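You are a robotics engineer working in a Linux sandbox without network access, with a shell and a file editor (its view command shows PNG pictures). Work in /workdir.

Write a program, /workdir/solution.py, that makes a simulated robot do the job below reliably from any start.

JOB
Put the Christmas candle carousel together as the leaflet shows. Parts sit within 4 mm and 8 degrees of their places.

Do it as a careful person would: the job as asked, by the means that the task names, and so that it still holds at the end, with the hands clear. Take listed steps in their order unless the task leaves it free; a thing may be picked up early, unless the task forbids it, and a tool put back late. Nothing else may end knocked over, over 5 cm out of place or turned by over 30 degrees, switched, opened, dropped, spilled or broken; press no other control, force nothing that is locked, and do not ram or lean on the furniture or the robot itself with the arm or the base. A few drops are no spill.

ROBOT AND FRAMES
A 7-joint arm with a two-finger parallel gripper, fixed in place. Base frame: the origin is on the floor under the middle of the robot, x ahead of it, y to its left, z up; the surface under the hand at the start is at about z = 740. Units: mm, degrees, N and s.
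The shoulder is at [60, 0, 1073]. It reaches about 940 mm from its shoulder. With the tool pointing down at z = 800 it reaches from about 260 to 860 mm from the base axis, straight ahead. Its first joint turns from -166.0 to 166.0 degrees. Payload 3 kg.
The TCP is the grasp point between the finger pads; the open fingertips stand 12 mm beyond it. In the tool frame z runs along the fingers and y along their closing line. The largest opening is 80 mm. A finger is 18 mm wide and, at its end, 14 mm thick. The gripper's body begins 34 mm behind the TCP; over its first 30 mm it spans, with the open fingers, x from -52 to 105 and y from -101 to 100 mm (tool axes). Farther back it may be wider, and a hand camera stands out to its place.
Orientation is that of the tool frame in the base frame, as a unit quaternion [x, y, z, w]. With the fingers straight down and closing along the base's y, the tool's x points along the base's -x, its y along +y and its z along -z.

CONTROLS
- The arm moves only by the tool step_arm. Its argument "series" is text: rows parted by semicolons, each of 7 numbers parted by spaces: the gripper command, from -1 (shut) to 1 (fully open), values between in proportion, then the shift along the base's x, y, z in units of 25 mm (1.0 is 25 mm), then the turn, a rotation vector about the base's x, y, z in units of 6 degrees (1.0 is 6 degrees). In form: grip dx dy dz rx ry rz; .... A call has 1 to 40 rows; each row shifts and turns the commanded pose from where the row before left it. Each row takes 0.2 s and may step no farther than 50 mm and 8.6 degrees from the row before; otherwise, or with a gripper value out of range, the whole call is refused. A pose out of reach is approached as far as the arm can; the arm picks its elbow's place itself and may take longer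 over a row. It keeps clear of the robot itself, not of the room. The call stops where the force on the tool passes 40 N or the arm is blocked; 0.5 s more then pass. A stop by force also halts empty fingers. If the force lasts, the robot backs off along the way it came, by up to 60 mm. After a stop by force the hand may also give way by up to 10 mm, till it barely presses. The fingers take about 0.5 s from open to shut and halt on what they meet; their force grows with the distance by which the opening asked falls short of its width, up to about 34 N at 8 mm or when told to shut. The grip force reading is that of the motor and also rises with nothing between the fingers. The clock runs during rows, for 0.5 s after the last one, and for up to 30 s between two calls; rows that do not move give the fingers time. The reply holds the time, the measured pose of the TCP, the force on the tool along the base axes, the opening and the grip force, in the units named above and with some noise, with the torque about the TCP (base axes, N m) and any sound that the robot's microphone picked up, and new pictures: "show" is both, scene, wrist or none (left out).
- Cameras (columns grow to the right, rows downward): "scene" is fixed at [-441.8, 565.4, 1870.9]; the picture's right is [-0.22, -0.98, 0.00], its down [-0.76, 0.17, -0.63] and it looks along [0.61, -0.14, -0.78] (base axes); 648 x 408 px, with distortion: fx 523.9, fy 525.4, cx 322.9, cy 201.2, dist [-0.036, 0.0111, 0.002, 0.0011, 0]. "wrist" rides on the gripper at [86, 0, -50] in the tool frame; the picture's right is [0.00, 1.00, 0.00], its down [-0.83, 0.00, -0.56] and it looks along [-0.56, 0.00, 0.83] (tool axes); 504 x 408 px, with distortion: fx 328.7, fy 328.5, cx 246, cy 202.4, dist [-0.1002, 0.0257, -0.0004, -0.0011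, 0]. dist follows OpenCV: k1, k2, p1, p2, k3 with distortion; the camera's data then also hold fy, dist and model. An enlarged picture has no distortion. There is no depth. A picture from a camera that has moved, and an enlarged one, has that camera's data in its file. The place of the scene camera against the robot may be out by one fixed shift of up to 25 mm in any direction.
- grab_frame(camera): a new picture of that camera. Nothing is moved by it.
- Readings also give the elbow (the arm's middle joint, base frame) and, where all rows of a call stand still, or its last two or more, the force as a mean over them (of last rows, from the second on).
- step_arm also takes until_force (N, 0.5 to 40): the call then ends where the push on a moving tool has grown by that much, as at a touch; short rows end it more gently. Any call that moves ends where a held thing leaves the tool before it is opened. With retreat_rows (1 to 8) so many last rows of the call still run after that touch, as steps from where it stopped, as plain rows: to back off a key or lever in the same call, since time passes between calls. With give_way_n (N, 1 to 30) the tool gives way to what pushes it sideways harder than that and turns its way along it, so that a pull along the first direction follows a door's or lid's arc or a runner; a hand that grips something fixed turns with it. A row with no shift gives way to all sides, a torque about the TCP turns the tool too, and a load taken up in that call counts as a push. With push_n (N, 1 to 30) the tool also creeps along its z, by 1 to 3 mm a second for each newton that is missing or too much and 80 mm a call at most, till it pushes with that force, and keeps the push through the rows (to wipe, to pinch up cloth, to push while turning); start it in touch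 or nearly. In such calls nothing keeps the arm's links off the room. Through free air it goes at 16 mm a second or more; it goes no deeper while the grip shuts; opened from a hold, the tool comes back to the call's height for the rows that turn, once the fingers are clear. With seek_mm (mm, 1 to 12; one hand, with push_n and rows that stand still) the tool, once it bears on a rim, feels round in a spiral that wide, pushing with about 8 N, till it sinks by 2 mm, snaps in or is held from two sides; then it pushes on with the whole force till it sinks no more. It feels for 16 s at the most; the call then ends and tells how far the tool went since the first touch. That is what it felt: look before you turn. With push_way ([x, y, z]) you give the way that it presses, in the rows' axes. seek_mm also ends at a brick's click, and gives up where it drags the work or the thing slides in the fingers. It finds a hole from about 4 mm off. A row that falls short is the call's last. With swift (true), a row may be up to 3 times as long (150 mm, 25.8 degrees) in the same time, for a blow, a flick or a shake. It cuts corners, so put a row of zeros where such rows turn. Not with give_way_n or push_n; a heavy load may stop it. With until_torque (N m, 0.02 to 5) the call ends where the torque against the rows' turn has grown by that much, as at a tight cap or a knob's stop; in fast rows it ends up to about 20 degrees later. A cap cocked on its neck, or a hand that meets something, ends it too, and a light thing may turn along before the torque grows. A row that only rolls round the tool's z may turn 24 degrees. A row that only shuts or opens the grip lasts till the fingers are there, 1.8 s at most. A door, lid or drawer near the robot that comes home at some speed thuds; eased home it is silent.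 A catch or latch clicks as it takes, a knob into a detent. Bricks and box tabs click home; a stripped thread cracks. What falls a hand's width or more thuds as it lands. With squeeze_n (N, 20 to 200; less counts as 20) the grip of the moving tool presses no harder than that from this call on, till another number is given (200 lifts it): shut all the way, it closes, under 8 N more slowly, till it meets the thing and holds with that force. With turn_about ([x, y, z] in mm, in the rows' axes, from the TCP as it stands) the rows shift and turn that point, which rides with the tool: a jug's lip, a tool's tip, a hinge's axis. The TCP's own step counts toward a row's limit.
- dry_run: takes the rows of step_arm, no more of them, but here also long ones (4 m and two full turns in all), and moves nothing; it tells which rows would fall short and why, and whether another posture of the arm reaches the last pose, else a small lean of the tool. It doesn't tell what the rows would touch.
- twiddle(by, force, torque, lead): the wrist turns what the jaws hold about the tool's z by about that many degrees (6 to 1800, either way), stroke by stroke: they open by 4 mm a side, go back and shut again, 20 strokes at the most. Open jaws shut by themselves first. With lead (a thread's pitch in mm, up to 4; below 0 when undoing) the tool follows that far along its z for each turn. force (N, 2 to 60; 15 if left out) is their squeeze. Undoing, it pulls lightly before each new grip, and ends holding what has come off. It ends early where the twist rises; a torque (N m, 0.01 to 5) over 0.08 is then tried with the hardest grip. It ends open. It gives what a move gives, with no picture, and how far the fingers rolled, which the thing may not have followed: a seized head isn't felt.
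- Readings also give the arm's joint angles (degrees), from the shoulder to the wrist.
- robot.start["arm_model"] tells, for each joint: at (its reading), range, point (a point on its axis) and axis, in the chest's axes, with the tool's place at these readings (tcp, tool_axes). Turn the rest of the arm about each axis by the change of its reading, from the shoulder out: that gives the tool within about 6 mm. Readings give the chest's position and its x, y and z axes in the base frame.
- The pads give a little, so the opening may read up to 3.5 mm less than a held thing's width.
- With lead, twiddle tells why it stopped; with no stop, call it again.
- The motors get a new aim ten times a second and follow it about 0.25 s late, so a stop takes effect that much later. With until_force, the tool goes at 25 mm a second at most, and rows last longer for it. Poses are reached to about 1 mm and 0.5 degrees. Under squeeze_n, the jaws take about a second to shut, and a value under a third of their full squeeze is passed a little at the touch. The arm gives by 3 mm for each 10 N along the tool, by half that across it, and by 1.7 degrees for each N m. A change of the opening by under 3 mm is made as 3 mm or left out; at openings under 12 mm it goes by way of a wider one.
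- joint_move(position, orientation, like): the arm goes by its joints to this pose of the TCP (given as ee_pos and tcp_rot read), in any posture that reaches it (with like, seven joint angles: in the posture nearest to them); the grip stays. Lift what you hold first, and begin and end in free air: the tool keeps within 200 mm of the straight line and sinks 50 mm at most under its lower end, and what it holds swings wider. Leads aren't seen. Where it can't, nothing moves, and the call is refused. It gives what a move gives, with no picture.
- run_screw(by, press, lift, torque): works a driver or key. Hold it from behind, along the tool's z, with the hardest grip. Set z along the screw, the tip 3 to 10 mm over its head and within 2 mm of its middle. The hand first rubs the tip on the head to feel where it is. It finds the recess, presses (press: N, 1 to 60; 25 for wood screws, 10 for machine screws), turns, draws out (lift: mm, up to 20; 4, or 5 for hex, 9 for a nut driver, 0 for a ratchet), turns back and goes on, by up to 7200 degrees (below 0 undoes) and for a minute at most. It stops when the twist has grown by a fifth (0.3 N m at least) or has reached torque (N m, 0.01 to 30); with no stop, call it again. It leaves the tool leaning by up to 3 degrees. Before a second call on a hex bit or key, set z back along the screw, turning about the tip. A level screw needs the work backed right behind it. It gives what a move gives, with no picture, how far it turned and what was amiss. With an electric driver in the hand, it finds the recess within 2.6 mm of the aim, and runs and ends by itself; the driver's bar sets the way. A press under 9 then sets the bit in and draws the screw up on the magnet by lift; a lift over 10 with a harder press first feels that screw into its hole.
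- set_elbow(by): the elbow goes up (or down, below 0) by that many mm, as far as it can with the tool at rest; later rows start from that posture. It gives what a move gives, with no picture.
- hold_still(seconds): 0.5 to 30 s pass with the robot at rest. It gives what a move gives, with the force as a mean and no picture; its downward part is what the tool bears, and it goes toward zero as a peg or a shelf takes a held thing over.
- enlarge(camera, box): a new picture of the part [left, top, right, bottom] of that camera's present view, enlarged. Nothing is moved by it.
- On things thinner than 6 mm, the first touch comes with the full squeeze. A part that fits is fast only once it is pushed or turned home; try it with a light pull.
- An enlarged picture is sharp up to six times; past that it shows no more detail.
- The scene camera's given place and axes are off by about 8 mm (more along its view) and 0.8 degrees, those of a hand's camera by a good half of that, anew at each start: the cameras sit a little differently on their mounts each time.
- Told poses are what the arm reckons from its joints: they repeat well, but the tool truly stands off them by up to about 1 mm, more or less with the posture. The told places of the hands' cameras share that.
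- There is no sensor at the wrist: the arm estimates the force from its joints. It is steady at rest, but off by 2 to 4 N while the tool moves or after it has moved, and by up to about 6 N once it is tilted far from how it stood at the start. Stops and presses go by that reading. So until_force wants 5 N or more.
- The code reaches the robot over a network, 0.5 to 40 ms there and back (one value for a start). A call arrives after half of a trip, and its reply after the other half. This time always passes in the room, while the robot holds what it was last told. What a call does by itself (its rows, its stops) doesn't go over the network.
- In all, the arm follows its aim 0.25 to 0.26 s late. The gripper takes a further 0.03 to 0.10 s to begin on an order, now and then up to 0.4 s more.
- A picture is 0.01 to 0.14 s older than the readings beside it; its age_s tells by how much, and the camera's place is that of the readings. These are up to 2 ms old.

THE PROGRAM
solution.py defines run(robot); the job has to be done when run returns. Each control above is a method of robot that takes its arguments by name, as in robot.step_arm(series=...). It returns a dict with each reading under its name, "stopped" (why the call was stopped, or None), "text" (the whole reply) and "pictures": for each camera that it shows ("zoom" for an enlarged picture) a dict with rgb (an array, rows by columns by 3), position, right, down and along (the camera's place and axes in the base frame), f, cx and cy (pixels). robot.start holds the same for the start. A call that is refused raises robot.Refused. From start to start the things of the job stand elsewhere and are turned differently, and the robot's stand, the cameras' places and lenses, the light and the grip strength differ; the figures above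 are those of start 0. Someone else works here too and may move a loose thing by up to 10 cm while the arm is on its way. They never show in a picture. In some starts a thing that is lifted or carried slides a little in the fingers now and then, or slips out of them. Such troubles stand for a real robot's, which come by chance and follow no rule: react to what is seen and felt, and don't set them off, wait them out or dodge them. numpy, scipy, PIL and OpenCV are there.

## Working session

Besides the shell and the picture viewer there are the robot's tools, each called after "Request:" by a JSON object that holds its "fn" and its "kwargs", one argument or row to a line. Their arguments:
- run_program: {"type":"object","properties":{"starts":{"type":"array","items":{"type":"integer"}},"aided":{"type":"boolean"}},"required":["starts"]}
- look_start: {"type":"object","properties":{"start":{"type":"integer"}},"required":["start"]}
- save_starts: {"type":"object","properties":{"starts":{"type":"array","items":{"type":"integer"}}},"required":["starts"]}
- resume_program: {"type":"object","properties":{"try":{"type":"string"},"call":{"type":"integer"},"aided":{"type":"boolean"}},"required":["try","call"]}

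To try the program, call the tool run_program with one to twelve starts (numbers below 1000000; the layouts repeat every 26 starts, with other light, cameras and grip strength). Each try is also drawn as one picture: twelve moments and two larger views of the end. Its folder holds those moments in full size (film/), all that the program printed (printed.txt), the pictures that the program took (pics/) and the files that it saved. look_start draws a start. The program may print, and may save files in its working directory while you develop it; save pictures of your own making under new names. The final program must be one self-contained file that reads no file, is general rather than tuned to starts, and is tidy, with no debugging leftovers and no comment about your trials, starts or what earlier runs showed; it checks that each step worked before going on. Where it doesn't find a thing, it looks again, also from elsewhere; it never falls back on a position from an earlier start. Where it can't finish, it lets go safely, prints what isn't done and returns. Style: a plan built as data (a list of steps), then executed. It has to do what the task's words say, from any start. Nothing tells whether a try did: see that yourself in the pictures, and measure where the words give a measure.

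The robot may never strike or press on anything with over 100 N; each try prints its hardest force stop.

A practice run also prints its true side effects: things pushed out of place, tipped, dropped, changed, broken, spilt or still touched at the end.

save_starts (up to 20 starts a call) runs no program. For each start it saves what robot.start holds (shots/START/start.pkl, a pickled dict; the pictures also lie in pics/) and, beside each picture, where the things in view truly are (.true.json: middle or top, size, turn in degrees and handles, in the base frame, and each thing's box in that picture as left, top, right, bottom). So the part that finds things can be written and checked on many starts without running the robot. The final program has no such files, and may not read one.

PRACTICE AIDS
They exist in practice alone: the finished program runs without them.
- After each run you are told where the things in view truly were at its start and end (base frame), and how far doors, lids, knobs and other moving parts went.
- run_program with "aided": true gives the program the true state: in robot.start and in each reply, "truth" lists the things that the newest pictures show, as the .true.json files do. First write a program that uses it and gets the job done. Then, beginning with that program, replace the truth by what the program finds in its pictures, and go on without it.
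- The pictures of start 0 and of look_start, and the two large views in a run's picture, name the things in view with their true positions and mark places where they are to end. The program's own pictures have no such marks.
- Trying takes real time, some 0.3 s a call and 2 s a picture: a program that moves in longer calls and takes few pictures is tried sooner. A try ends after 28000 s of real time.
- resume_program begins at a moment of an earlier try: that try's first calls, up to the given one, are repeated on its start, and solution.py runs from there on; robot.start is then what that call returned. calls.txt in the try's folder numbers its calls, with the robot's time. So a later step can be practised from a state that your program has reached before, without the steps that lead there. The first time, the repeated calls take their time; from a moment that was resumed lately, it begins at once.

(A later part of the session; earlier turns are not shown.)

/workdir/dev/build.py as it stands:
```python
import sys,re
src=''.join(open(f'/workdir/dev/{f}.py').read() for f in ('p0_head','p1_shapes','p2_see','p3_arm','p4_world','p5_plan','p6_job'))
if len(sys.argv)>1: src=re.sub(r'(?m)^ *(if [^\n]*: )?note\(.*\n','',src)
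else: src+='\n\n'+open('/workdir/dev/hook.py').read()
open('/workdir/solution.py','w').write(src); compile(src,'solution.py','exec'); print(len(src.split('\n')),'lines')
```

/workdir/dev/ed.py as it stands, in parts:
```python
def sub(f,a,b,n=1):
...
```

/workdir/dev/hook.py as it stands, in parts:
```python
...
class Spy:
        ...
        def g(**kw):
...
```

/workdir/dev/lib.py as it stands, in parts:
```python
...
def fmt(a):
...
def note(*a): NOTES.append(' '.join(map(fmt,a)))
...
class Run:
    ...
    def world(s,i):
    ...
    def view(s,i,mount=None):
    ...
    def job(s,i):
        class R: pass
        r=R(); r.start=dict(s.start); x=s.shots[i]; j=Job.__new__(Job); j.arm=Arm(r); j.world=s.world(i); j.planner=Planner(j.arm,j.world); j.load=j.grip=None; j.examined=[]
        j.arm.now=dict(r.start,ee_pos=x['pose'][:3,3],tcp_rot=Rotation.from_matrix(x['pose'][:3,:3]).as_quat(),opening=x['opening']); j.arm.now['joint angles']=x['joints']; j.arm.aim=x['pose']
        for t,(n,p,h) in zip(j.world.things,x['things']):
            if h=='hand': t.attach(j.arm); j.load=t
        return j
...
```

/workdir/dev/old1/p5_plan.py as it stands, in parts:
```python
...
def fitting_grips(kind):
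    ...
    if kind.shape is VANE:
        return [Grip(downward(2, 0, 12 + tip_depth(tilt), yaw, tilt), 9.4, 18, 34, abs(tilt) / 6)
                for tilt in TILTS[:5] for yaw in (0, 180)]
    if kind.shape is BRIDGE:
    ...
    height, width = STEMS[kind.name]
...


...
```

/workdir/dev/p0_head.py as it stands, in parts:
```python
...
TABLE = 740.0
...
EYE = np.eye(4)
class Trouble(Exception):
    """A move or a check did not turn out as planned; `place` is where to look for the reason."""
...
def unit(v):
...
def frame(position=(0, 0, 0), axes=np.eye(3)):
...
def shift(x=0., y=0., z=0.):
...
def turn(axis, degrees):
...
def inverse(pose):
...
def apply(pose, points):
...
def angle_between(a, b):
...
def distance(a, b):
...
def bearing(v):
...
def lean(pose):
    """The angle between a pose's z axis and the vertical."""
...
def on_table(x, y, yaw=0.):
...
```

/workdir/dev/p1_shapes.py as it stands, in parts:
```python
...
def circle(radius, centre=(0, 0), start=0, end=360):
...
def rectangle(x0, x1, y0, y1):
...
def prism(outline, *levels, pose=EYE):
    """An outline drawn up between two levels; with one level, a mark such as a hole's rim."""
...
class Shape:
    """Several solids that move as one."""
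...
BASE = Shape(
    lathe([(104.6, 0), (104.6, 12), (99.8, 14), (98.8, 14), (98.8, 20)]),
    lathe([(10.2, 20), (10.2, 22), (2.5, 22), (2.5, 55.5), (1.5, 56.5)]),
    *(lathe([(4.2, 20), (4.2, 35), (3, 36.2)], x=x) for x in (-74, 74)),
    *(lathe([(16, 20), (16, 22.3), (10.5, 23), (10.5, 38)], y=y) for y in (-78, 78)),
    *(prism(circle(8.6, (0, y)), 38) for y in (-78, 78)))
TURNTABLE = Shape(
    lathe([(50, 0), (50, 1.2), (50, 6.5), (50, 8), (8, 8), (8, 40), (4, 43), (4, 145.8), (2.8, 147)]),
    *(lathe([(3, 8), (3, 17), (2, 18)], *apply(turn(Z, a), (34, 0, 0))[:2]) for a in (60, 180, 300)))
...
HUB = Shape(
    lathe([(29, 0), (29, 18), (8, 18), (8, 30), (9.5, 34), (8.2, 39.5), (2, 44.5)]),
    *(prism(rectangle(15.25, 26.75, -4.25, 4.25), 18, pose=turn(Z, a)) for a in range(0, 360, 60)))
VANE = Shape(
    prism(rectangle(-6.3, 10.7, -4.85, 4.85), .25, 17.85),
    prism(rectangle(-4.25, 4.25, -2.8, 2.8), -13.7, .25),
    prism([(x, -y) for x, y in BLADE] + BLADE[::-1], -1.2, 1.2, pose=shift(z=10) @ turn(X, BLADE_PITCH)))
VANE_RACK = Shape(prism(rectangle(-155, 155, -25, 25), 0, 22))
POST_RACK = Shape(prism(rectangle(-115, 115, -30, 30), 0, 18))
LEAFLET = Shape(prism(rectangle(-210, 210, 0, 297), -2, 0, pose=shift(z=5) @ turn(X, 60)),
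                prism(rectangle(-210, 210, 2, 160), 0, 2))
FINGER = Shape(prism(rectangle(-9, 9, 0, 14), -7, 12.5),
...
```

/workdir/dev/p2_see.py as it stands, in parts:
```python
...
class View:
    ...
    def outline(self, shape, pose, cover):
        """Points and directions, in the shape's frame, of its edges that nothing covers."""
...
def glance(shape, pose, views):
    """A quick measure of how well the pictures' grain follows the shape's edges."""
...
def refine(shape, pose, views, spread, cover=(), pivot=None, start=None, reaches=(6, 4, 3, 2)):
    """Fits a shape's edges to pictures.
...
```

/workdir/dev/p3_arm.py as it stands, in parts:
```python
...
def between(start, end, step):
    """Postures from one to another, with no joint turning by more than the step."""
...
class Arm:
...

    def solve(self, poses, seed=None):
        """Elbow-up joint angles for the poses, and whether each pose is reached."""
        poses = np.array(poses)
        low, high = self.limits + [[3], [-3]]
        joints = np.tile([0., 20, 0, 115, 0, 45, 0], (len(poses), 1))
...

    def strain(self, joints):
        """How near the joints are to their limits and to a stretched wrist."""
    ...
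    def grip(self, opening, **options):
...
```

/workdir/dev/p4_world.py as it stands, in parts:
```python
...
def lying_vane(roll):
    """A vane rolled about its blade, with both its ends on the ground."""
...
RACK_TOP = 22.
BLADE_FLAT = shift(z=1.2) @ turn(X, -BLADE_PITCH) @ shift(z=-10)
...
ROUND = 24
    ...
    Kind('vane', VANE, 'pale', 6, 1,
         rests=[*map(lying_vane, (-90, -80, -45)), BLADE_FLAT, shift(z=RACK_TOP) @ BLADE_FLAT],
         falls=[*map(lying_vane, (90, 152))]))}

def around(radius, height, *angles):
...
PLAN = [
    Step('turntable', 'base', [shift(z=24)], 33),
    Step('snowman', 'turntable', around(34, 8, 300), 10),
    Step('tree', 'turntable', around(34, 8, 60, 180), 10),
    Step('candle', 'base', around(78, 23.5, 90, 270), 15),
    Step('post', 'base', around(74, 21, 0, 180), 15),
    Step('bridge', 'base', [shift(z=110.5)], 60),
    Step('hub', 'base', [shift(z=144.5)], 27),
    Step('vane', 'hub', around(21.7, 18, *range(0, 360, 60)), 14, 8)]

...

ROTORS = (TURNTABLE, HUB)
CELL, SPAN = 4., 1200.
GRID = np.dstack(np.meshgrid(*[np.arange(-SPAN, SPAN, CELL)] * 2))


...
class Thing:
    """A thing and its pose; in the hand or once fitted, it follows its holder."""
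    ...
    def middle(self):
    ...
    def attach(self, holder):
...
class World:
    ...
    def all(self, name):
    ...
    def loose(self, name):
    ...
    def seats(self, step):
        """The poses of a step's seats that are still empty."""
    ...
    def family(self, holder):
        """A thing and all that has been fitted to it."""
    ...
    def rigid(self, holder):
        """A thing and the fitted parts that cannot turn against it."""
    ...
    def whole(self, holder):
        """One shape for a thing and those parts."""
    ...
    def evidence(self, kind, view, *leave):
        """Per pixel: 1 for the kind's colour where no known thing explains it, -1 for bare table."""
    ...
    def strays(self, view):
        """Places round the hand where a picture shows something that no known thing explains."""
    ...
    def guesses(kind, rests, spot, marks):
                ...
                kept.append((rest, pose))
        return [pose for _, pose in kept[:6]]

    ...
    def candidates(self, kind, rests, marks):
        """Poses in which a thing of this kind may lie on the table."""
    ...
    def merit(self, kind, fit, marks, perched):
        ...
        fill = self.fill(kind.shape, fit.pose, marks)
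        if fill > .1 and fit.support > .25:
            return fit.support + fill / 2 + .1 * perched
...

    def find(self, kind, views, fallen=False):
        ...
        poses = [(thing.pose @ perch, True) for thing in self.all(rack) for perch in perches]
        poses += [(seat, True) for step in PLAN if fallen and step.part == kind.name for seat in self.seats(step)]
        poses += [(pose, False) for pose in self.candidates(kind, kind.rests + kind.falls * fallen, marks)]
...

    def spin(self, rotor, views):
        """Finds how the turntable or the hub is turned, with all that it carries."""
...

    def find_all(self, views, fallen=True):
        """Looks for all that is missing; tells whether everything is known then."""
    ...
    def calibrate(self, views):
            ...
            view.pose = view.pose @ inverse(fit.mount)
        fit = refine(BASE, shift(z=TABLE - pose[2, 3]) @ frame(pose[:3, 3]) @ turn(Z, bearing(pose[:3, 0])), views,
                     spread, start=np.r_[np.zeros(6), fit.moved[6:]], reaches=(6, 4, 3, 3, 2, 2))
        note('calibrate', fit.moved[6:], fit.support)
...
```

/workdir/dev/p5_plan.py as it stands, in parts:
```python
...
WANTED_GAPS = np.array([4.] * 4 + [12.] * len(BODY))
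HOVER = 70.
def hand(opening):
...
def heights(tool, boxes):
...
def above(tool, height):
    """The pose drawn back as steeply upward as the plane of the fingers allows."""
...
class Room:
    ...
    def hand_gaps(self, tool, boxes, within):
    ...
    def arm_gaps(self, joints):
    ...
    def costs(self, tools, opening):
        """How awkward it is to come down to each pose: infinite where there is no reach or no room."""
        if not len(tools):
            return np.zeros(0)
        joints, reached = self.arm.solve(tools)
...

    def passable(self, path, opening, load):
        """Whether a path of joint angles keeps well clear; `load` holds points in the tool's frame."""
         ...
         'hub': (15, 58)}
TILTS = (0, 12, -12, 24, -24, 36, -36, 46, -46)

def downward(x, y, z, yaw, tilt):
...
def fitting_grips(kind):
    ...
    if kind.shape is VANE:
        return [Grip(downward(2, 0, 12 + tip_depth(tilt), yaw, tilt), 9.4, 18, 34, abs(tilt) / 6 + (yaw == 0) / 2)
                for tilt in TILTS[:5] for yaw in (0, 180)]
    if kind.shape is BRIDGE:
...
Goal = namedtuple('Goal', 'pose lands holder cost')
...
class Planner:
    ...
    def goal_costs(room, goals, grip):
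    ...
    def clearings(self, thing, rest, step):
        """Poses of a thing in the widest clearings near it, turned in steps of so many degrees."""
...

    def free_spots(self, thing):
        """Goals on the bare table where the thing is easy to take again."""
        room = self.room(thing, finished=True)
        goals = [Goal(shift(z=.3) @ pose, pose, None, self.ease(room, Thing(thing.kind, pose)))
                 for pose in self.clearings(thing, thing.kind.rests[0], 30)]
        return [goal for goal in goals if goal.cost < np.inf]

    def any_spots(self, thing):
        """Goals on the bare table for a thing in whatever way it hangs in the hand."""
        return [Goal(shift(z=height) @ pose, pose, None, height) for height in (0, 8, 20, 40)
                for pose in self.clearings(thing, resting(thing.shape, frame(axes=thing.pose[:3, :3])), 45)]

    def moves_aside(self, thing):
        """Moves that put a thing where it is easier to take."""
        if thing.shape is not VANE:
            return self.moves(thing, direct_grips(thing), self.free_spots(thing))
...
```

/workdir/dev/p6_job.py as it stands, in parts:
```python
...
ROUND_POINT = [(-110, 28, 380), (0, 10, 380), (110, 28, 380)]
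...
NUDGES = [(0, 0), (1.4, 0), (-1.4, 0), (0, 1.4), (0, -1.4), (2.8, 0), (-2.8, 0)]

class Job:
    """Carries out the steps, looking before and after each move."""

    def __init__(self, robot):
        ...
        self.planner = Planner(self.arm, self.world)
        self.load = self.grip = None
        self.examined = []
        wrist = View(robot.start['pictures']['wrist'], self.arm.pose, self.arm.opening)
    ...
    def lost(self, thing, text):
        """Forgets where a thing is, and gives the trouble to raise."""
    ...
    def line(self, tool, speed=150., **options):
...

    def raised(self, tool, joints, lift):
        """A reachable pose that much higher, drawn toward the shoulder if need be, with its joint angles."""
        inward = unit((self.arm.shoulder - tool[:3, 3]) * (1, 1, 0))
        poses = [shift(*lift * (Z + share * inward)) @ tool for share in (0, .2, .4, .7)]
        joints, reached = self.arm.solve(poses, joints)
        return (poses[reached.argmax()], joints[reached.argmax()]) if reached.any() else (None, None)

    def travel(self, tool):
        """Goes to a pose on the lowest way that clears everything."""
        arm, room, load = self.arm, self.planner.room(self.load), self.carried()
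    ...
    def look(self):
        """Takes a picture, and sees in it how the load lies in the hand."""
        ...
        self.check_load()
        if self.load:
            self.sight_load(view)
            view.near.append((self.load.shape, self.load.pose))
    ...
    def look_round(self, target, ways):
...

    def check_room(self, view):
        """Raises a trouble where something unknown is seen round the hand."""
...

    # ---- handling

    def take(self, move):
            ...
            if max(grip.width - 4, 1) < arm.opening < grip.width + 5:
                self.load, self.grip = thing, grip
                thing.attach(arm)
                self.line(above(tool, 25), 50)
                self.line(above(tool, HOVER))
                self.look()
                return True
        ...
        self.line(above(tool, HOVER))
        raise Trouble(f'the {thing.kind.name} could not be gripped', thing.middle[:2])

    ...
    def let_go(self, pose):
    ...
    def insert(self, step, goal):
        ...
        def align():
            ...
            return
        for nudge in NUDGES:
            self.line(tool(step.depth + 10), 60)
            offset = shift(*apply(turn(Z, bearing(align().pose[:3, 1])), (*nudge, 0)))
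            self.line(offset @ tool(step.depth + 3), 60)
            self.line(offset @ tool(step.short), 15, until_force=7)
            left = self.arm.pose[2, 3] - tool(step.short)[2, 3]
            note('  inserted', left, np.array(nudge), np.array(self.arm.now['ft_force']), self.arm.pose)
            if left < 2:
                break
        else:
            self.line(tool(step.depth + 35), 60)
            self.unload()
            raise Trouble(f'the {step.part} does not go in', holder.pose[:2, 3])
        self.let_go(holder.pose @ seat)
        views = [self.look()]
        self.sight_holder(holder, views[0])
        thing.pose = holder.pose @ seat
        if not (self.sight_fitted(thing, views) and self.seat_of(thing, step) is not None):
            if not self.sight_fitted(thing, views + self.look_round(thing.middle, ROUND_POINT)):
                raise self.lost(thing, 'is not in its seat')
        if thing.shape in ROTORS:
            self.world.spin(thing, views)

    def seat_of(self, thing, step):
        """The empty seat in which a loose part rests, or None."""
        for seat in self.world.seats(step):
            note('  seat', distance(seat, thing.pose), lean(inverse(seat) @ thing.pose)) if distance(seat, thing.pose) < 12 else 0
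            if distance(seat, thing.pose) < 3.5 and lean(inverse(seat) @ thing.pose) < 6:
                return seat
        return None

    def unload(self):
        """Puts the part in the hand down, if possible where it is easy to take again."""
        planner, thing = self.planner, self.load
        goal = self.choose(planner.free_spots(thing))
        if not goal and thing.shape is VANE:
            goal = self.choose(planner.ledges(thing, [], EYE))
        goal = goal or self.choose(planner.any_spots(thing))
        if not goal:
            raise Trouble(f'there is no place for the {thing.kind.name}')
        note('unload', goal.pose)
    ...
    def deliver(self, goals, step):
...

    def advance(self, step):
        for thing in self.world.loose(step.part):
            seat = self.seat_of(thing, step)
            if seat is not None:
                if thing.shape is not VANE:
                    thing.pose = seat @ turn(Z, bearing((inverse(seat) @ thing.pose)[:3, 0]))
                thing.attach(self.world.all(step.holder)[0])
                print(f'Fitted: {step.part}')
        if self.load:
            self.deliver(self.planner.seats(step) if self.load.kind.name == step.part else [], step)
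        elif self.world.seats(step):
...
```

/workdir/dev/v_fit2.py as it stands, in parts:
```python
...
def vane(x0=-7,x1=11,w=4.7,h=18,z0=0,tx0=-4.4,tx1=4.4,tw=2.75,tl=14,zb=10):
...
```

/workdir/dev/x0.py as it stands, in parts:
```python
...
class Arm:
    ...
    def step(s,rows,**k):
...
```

View /workdir/pics/a.png

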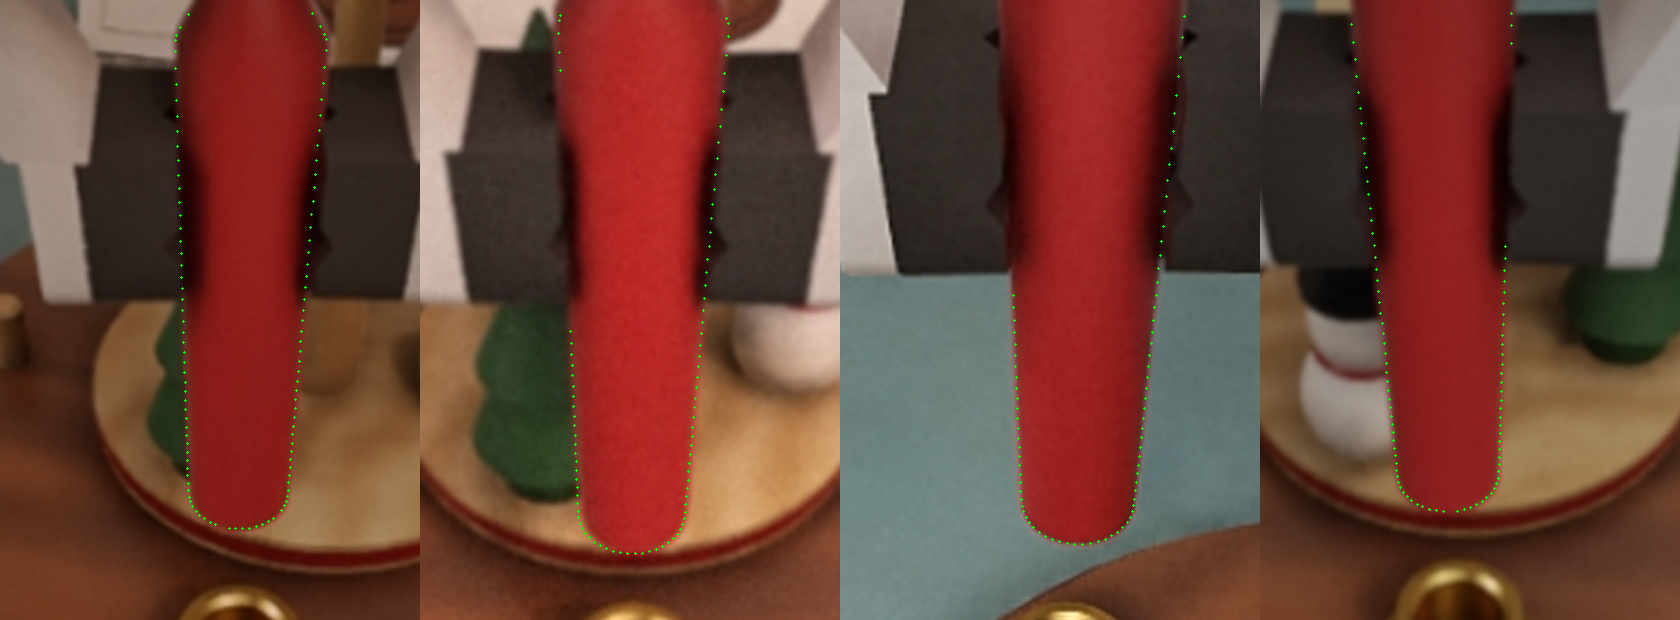

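```bash
cd /workdir/dev && mkdir -p old2 && cp p?_*.py old2/ && python3 - <<'EOF'
from ed import *
# shapes
sub('p1_shapes.py',"VANE_RACK = Shape(prism(rectangle(-155, 155, -25, 25), 0, 22))",
"""VANE_RACK = Shape(
    prism(np.vstack([circle(4, (151 * x, 21 * y), 90 * k, 90 * k + 90)
                     for k, (x, y) in enumerate([(1, 1), (-1, 1), (-1, -1), (1, -1)])]), 0, 22),
    *(prism(rectangle(-3, 3, -4.5, 4.5) + (52 * k - 130, 0), 22) for k in range(6)))""")
# arm
sub('p3_arm.py','''    def solve(self, poses, seed=None):
        """Elbow-up joint angles for the poses, and whether each pose is reached."""
        poses = np.array(poses)
        low, high = self.limits + [[3], [-3]]''','''    def solve(self, poses, seed=None, margin=7):
        """Elbow-up joint angles for the poses, and whether each pose is reached within the joints' limits."""
        poses = np.array(poses)
        low, high = self.limits + [[margin], [-margin]]''')
# world
sub('p4_world.py','''         rests=[*map(lying_vane, (-90, -80, -45)), BLADE_FLAT, shift(z=RACK_TOP) @ BLADE_FLAT],
         falls=[*map(lying_vane, (90, 152))]))}''','''         rests=[*map(lying_vane, (-90, -80, -40, 90, 152)), BLADE_FLAT, shift(z=RACK_TOP) @ BLADE_FLAT]))}''')
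sub('p4_world.py',"[shift(z=144.5)], 27)","[shift(z=144.8)], 27)")
sub('p4_world.py',"around(21.7, 18, *range(0, 360, 60)), 14, 8)]","around(21.3, 17.8, *range(0, 360, 60)), 14, 8)]\nDROOP = turn(Y, 2.6)")
sub('p4_world.py',"kept[:6]]","kept[:8]]")
sub('p4_world.py',"if fill > .1 and fit.support > .25:","if fill > .1 and fit.support > (.38 if len(marks) > 1 else .5):")
sub('p4_world.py',"for step in PLAN if fallen and step.part == kind.name for seat in self.seats(step)]","for step in PLAN if step.part == kind.name for seat in self.seats(step)]")
between('p4_world.py',"    def spin(self, rotor, views):","    def find_all(",'''    def spin(self, rotor, views, far=False):
        """Finds how the turntable or the hub is turned; with `far` it may have gone beyond its next like position."""
        shape, parts = self.whole(rotor), self.rigid(rotor)
        telling = shape if rotor.shape is HUB else Shape(*shape.solids[1:])
        half = 180 if far and parts[1:] else 180 / rotor.kind.fold - 5 * bool(parts[1:])
        poses = [rotor.pose @ turn(Z, angle) for angle in np.arange(-half, half, 2)]
        marks = np.array([glance(telling, pose, views) for pose in poses])
        peaks = [poses[i] for i in np.argsort(-marks) if marks[i] >= np.roll(marks, 3 - i)[:7].max()]
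        fits = [refine(shape, pose, views, PLAY[rotor.shape], self.cover(*parts), pose)
                for pose in [rotor.pose] + peaks[:3]]
        fit = max(fits, key=lambda fit: fit.support + (.02 + .08 * bool(parts[1:])) * (fit is fits[0]))
        if fit.support > .45 and fit.count > max(100, .7 * fits[0].count):
            if angle_between(fit.pose, rotor.pose) > 4: note('spin', rotor.kind.name, rotor.pose, fit.pose, np.array([f.support * 100 for f in fits]))
            rotor.pose = fit.pose

    def follow(self, views):
        """Finds the base anew, with all that stands on it."""
        base, = self.all('base')
        shape, parts, before, fits = self.whole(base), self.rigid(base), base.pose, []
        marks = {view: self.evidence(base.kind, view, *self.family(base)) for view in views}
        for base.pose in [before] + self.candidates(base.kind, [turn(Z, bearing(before[:3, 0]))], marks):
            fits.append(refine(shape, base.pose, views, [5, 5, 0, 0, 0, 4], self.cover(*parts), reaches=(8, 5, 3, 2)))
        fit = max(fits, key=lambda fit: fit.support * (fit.count > 200) + .05 * (fit is fits[0]))
        note('follow', fit.pose, fit.support, fit.count)
        base.pose = fit.pose if fit.support > .5 and fit.count > 200 else before
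        for rotor in self.family(base):
            if rotor.shape in ROTORS:
                self.spin(rotor, views, far=True)

    def touch_up(self, view):
        """Takes small errors out of the places of the loose things that a picture shows."""
        for thing in [thing for thing in self.things if thing.holder is None and thing.shape is not BASE]:
            fit = refine(thing.shape, thing.pose, [view], [3, 3, 0, 0, 0, 3], self.cover(thing), reaches=(12, 8, 5, 3))
            if fit.support > .55 and fit.count > 80:
                thing.pose = fit.pose

''')
sub('p4_world.py',"ROTORS = (TURNTABLE, HUB)\n","""ROTORS = (TURNTABLE, HUB)
# How far the things that take other parts may shift and turn between two looks.
PLAY = {BASE: [3, 3, 0, 0, 0, 1], TURNTABLE: [1.5, 1.5, 0, .4, .4, 3], HUB: [1.5, 1.5, 0, 1, 1, 3]}
""")
sub('p4_world.py',"        fit = refine(BASE, shift(z=TABLE - pose[2, 3]) @ frame(pose[:3, 3]) @ turn(Z, bearing(pose[:3, 0])), views,\n                     spread, start","        fit = refine(BASE, on_table(*pose[:2, 3], bearing(pose[:3, 0])), views, spread,\n                     start")
# planner
sub('p5_plan.py',"TILTS = (0, 12, -12, 24, -24, 36, -36, 46, -46)","TILTS = (0, 12, -12, 24, -24, 36, -36, 46, -46, 56)")
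sub('p5_plan.py',"9.4, 18, 34, abs(tilt) / 6 + (yaw == 0) / 2)\n","9.4, 18, 34, abs(tilt) / 6)\n")
between('p5_plan.py',"        if not len(tools):\n","    def passable(",'''        tools, boxes, costs = np.reshape(tools, (-1, 4, 4)), hand(opening), np.full(len(tools), np.inf)
        some = np.flatnonzero([(heights(tool, boxes) >= WANTED_GAPS / 4).all() for tool in tools])
        if not len(some):
            return costs
        joints, reached = self.arm.solve(tools[some])
        reached &= self.arm.solve([above(tool, HOVER) for tool in tools[some]], joints)[1]
        costs[some] = np.where(reached & (self.arm_gaps(joints) > 5), self.arm.strain(joints), np.inf)
        for i in np.flatnonzero(costs < np.inf):
            shares = np.ones(len(boxes))
            for height in (0, 12, 25, 45, 70, 110, 160, 220):
                shares = np.minimum(shares, self.hand_gaps(above(tools[i], height), boxes, 12) / WANTED_GAPS)
                if shares.min() < .25:
                    break
            costs[i] += (1 / shares - 1).sum() if shares.min() >= .25 else np.inf
        return costs

''')
between('p5_plan.py',"    def free_spots(self, thing):","    def any_spots(",'''    def free_spots(self, thing):
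        """Goals on the bare table where the thing is easy to take again.

        A vane on its back or on its other side is only turned so far that it tips the rest of the way.
        """
        room, rest = self.room(thing, finished=True), thing.kind.rests[0]
        roll = np.degrees(np.arctan2(*thing.pose[2, 1:3])) % 360 if thing.shape is VANE else 0
        rolls = (-112, -118, -124) if 120 < roll < 215 else (0, 6, 12) if 40 < roll <= 120 else ()
        releases = [(shift(z=height) @ lying_vane(roll), k + height / 4)
                    for k, roll in enumerate(rolls) for height in (.3, 8, 16, 24)] or [(shift(z=.3) @ rest, 0)]
        spots = [(pose, self.ease(room, Thing(thing.kind, pose))) for pose in self.clearings(thing, rest, 30)]
        return [Goal(pose @ inverse(rest) @ release, pose, None, ease + cost)
                for (pose, ease), (release, cost) in product(spots, releases) if ease < np.inf]

''')
# job
sub('p6_job.py',"self.load = self.grip = None\n","self.load = self.grip = self.held = None\n")
between('p6_job.py',"    def raised(self, tool, joints, lift):","    def travel(",'''    def raised(self, tool, joints, lift):
        """A reachable pose that much higher, drawn toward the shoulder or turned if need be, with its joint angles."""
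        inward = unit((self.arm.shoulder - tool[:3, 3]) * (1, 1, 0))
        poses = [shift(*lift * (Z + share * inward)) @ tool @ turn(Z, angle)
                 for angle in (0, 10, -10) for share in (0, .2, .4, .7)]
        joints, reached = self.arm.solve(poses, joints, margin=2)
        return (poses[reached.argmax()], joints[reached.argmax()]) if reached.any() else (None, None)

''')
between('p6_job.py',"    def check_room(self, view):","    # ---- handling",'''    def first_doubt(self, place):
        """Whether a place has not been looked over for a doubt before."""
        new = all(np.linalg.norm(place - other) > 60 for other in self.examined)
        self.examined += [place] * new
        return new

    def check_room(self, view):
        """Raises a trouble where something unknown is seen round the hand."""
        if len(self.world.strays(view)):
            self.world.touch_up(view)
        for place in self.world.strays(view):
            if self.first_doubt(place):
                raise Trouble('something has been moved', place)

    def match(self, thing, views, spread, starts, pivot):
        """The best fit of a thing, with all that it carries, near its known pose."""
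        shape, cover, fits = self.world.whole(thing), self.world.cover(*self.world.rigid(thing)), []
        for start in starts:
            pose = pivot @ start @ inverse(pivot) @ thing.pose
            fit = refine(shape, pose, views, spread, cover, pivot @ start, reaches=(12, 8, 5, 3, 2))
            fits.append(fit._replace(support=fit.support - (.02 + 6 / (fit.count + 6)) * bool(fits)))
            if fits[0].support > GOOD:
                break
        return max(fits, key=lambda fit: fit.support)

    def sight(self, thing, *arguments):
        """Takes over the best fit if the pictures bear it out; gives its support."""
        fit = self.match(thing, *arguments)
        note('  sight', thing.kind.name, fit.pose, fit.support, fit.count)
        if fit.support > SEEN:
            thing.pose = fit.pose
        return fit.support

    def sight_loose(self, thing, view):
        starts = [shift(x, y) for x, y in ((0, 0), (5, 0), (-5, 0), (0, 5), (0, -5))]
        pivot = frame(thing.middle) @ turn(Z, bearing(thing.pose[:3, 0]))
        spread = [4, 4, .3, .3, .3, 5 * (thing.kind.fold != ROUND or lean(thing.pose) > 40)]
        if thing.shape is VANE:
            starts += [turn(axis, angle) for axis in (X, Z) for angle in (10, -10)]
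            pivot[:3, 3], spread = thing.pose[:3, 3], [4, 4, .7, 2.5, 2, 5]
        support = self.sight(thing, [view], spread, starts, pivot)
        fill = self.world.fill(thing.shape, thing.pose, {view: self.world.evidence(thing.kind, view, thing)})
        if support <= SEEN or fill < -.1 or thing.shape is VANE and support < .55 and self.first_doubt(thing.middle[:2]):
            raise self.lost(thing, 'is not where it was')
        if thing.shape in ROTORS:
            self.world.spin(thing, [view])

    def sight_load(self, view):
        """Fits the load close to where it was gripped, unless it has plainly slid."""
        load, tool = self.load, self.arm.pose
        down = tool[:3, :3].T @ -Z
        starts = [shift(*slide * down) @ turn(Y, angle) for slide in (0, 5, 10, 16) for angle in (0, 12, -12, 24, -24)]
        starts += [turn(X, roll) @ turn(Y, angle) for roll in (14, -14, 28, -28) for angle in (0, 10, -10)]
        slid = self.match(load, [view], [1.5, 1, 3, 3, 4, 3], starts, tool)
        load.local = self.held
        if slid.support > max(SEEN, self.sight(load, [view], [.6, .5, 1.5, 1.5, 1, 2], [EYE], tool) + .05):
            load.pose = slid.pose
            note('  slid', inverse(self.held) @ load.local, slid.support)
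            self.held = load.local

    def sight_holder(self, holder, view):
        """Fits the thing that is to take a part, unless too little of it shows; tells whether it is still there."""
        if len(view.outline(holder.shape, holder.pose, self.world.cover(holder))[0]) < 80:
            return True
        if holder.shape in ROTORS:
            self.world.spin(holder, [view])
        return self.sight(holder, [view], PLAY[holder.shape], [EYE], holder.pose) > SEEN

    def sight_fitted(self, thing, views):
        spread = [1.5, 1.5, 1, 2, 2, 5 * (thing.kind.fold != ROUND)]
        starts = [shift(z=height) for height in (0, 4, 8)]
        return self.sight(thing, views, spread, starts, frame(thing.pose[:3, 3])) > SEEN

''')
sub('p6_job.py',"\n\nclass Job:","# Shares of a thing's edges that must be found for it to count as seen, and as seen well.\nSEEN, GOOD = .4, .6\n\n\nclass Job:")
sub('p6_job.py','''                self.load, self.grip = thing, grip
                thing.attach(arm)
''','''                thing.attach(arm)
                thing.local = shift(y=-(thing.local @ grip.pose)[1, 3]) @ thing.local
                self.load, self.grip, self.held = thing, grip, thing.local
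''')
sub('p6_job.py',"        raise Trouble(f'the {thing.kind.name} could not be gripped', thing.middle[:2])","        raise self.lost(thing, 'could not be gripped')")
between('p6_job.py',"        for nudge in NUDGES:","    def unload(",'''        for nudge in NUDGES:
            self.line(tool(step.depth + 10), 25, until_force=12)
            offset = shift(*apply(turn(Z, bearing(align().pose[:3, 1])), (*nudge, 0)))
            if self.line(offset @ tool(step.depth + 3), 25, until_force=12):
                self.line(offset @ tool(step.short), 15, until_force=7)
            left = self.arm.pose[2, 3] - tool(step.short)[2, 3]
            note('  inserted', left, np.array(nudge), np.array(self.arm.now['ft_force']), self.arm.pose)
            if left < min(5, .45 * (step.depth - step.short)):
                break
        else:
            self.line(tool(step.depth + 35), 60)
            self.unload()
            raise Trouble(f'the {step.part} does not go in', holder.pose[:2, 3])
        self.let_go(holder.pose @ seat)
        views = [self.look()]
        self.sight_holder(holder, views[0])
        thing.pose = holder.pose @ seat @ (DROOP if thing.shape is VANE else EYE)
        if not (self.sight_fitted(thing, views) and self.seat_of(thing, step) is not None):
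            if not self.sight_fitted(thing, views + self.look_round(thing.middle, ROUND_POINT)):
                raise self.lost(thing, 'is not in its seat')
        if thing.shape in ROTORS:
            self.world.spin(thing, views)

    def seat_of(self, thing, step, slack=1.):
        """The empty seat in which a loose part rests, or None."""
        for seat in self.world.seats(step):
            if distance(seat, thing.pose) < 12 and slack == 1: note('  seat', distance(seat, thing.pose), lean(inverse(seat) @ thing.pose))
            if distance(seat, thing.pose) < 4 * slack and lean(inverse(seat) @ thing.pose) < 8 * slack:
                return seat
        return None

    def press(self, vane, seat):
        """Pushes a vane home with the shut fingers, since pulling it would lift the hub."""
        tools = [seat @ downward(4, 0, 29.5, yaw, 0) for yaw in (0, 180)]
        tool = tools[self.planner.room(*self.world.family(self.world.all('hub')[0]), vane).costs(tools, 0).argmin()]
        self.arm.grip(0, squeeze_n=20)
        self.travel(above(tool, 40))
        self.line(tool, 15, until_force=6)
        note('press', self.arm.pose[2, 3] - tool[2, 3])
        self.line(above(tool, HOVER), 60)
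        vane.pose = seat

''')
between('p6_job.py',"    def advance(self, step):","        if self.load:\n            self.deliver(",'''    def advance(self, step):
        for thing in self.world.loose(step.part):
            seat = self.seat_of(thing, step, slack=3)
            if seat is not None and self.seat_of(thing, step) is None and thing.shape is VANE and not self.load:
                self.press(thing, seat)
            if self.seat_of(thing, step) is not None:
                thing.pose = seat @ (DROOP if thing.shape is VANE else turn(Z, bearing((inverse(seat) @ thing.pose)[:3, 0])))
                thing.attach(self.world.all(step.holder)[0])
                print(f'Fitted: {step.part}')
''')
sub('p6_job.py',"""            if distance(seat, thing.pose) < 4 * slack""","""            if distance(seat, thing.pose) < 4 * slack""")
sub('lib.py',"j.load=j.grip=None;","j.load=j.grip=j.held=None;")
sub('lib.py',"t.attach(j.arm); j.load=t","t.attach(j.arm); j.load=t; j.held=t.local")
EOF
grep -n "def find" -A22 p4_world.py | sed -n 1,12p >/dev/null; cat f_test.py; cat > t5.py <<'EOF'
from lib import *
r=Run('019_start16'); i=min(range(len(r.shots)),key=lambda i:abs(r.shots[i]['call']-842)); j=r.job(i); W=j.world
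t=min(W.all('vane'),key=lambda t:np.linalg.norm(t.middle[:2]-(725,285)))
for roll,pos in ((152,(741.2,263.4,145.8)),(90,(741.2,263.4,145.8)),(152,(600,50,20)),(90,(600,50,20))):
    t.pose=on_table(*pos)@lying_vane(roll); t0=time.time()
    for m in j.planner.moves_aside(t) or [None]:
        if m is None: print(roll,pos,'none',time.time()-t0); continue
        c=j.planner.goal_costs(j.planner.room(t),m.goals,m.grip); g=m.goals[c.argmin()]
        print(roll,round(m.cost,1),m.grip.width,fmt(m.grip.pose),'tool',fmt(t.pose@m.grip.pose),'goal',fmt(g.pose),'tool',fmt(g.pose@m.grip.pose),round(time.time()-t0,1))
EOF
python3 t5.py
```

```text
from lib import *
ims=[]
for s in eval(sys.argv[1]):
    d,T,V=load(s); NOTES.clear(); t=time.time(); W=World(); S=V[:9]; C=V[9:]
    W.map_table(S); W.find(KINDS['base'],S); W.find(KINDS['leaflet'],S); W.calibrate(C); t1=time.time()-t
    for v in V: v.pose=v.pose@W.mount
    W.things=W.all('base'); W.map_table(V); ts=[]
    for k in KINDS.values(): t=time.time(); W.find(k,V); ts.append(round(time.time()-t,1))
    print(s,len(W.things),round(t1,1),ts,check(W,T))
    if len(sys.argv)>2: print('\n'.join(NOTES))
    ims+=[draw(V[i],W.cover(),1.5)[::-1,::-1] for i in (6,7)]
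    pickle.dump([(x.kind.name,x.pose) for x in W.things],open(f'w{s}.pkl','wb'))
mont(ims[:6],3,scale=.8)
152 13.8 8.8 (0.0 2.8 -18.0|-90.0 -8.0 0.0) tool (736.3 259.5 776.2|-119.6 35.7 -172.1) goal (549.4 145.2 755.0|120.0 -8.0 -124.0) tool (564.2 152.5 762.7|-141.2 -47.4 168.1) 52.0
90 (741.2, 263.4, 145.8) none 8.418154001235962
152 15.6 8.8 (-0.0 -0.5 -18.4|90.0 28.0 -0.0) tool (598.6 59.1 775.0|-60.6 -55.5 168.7) goal (657.2 -5.4 755.0|30.0 -8.0 -124.0) tool (663.4 -19.1 765.6|-55.8 27.7 -171.0) 45.0
90 23.5 8.8 (1.7 10.2 -10.2|-99.4 -66.0 180.0) tool (596.5 59.6 756.1|-70.0 24.0 180.0) goal (602.6 110.8 778.6|-60.0 9.2 12.0) tool (613.3 116.5 770.5|-143.7 -54.1 160.9) 10.1
```

```bash
cd /workdir/dev && python3 build.py && wc -l p*.py ../solution.py
```

```text
1723 lines
    88 p0_head.py
   148 p1_shapes.py
   168 p2_see.py
   134 p3_arm.py
   399 p4_world.py
   285 p5_plan.py
   447 p6_job.py
    27 p_test.py
  1722 ../solution.py
  3418 total
```

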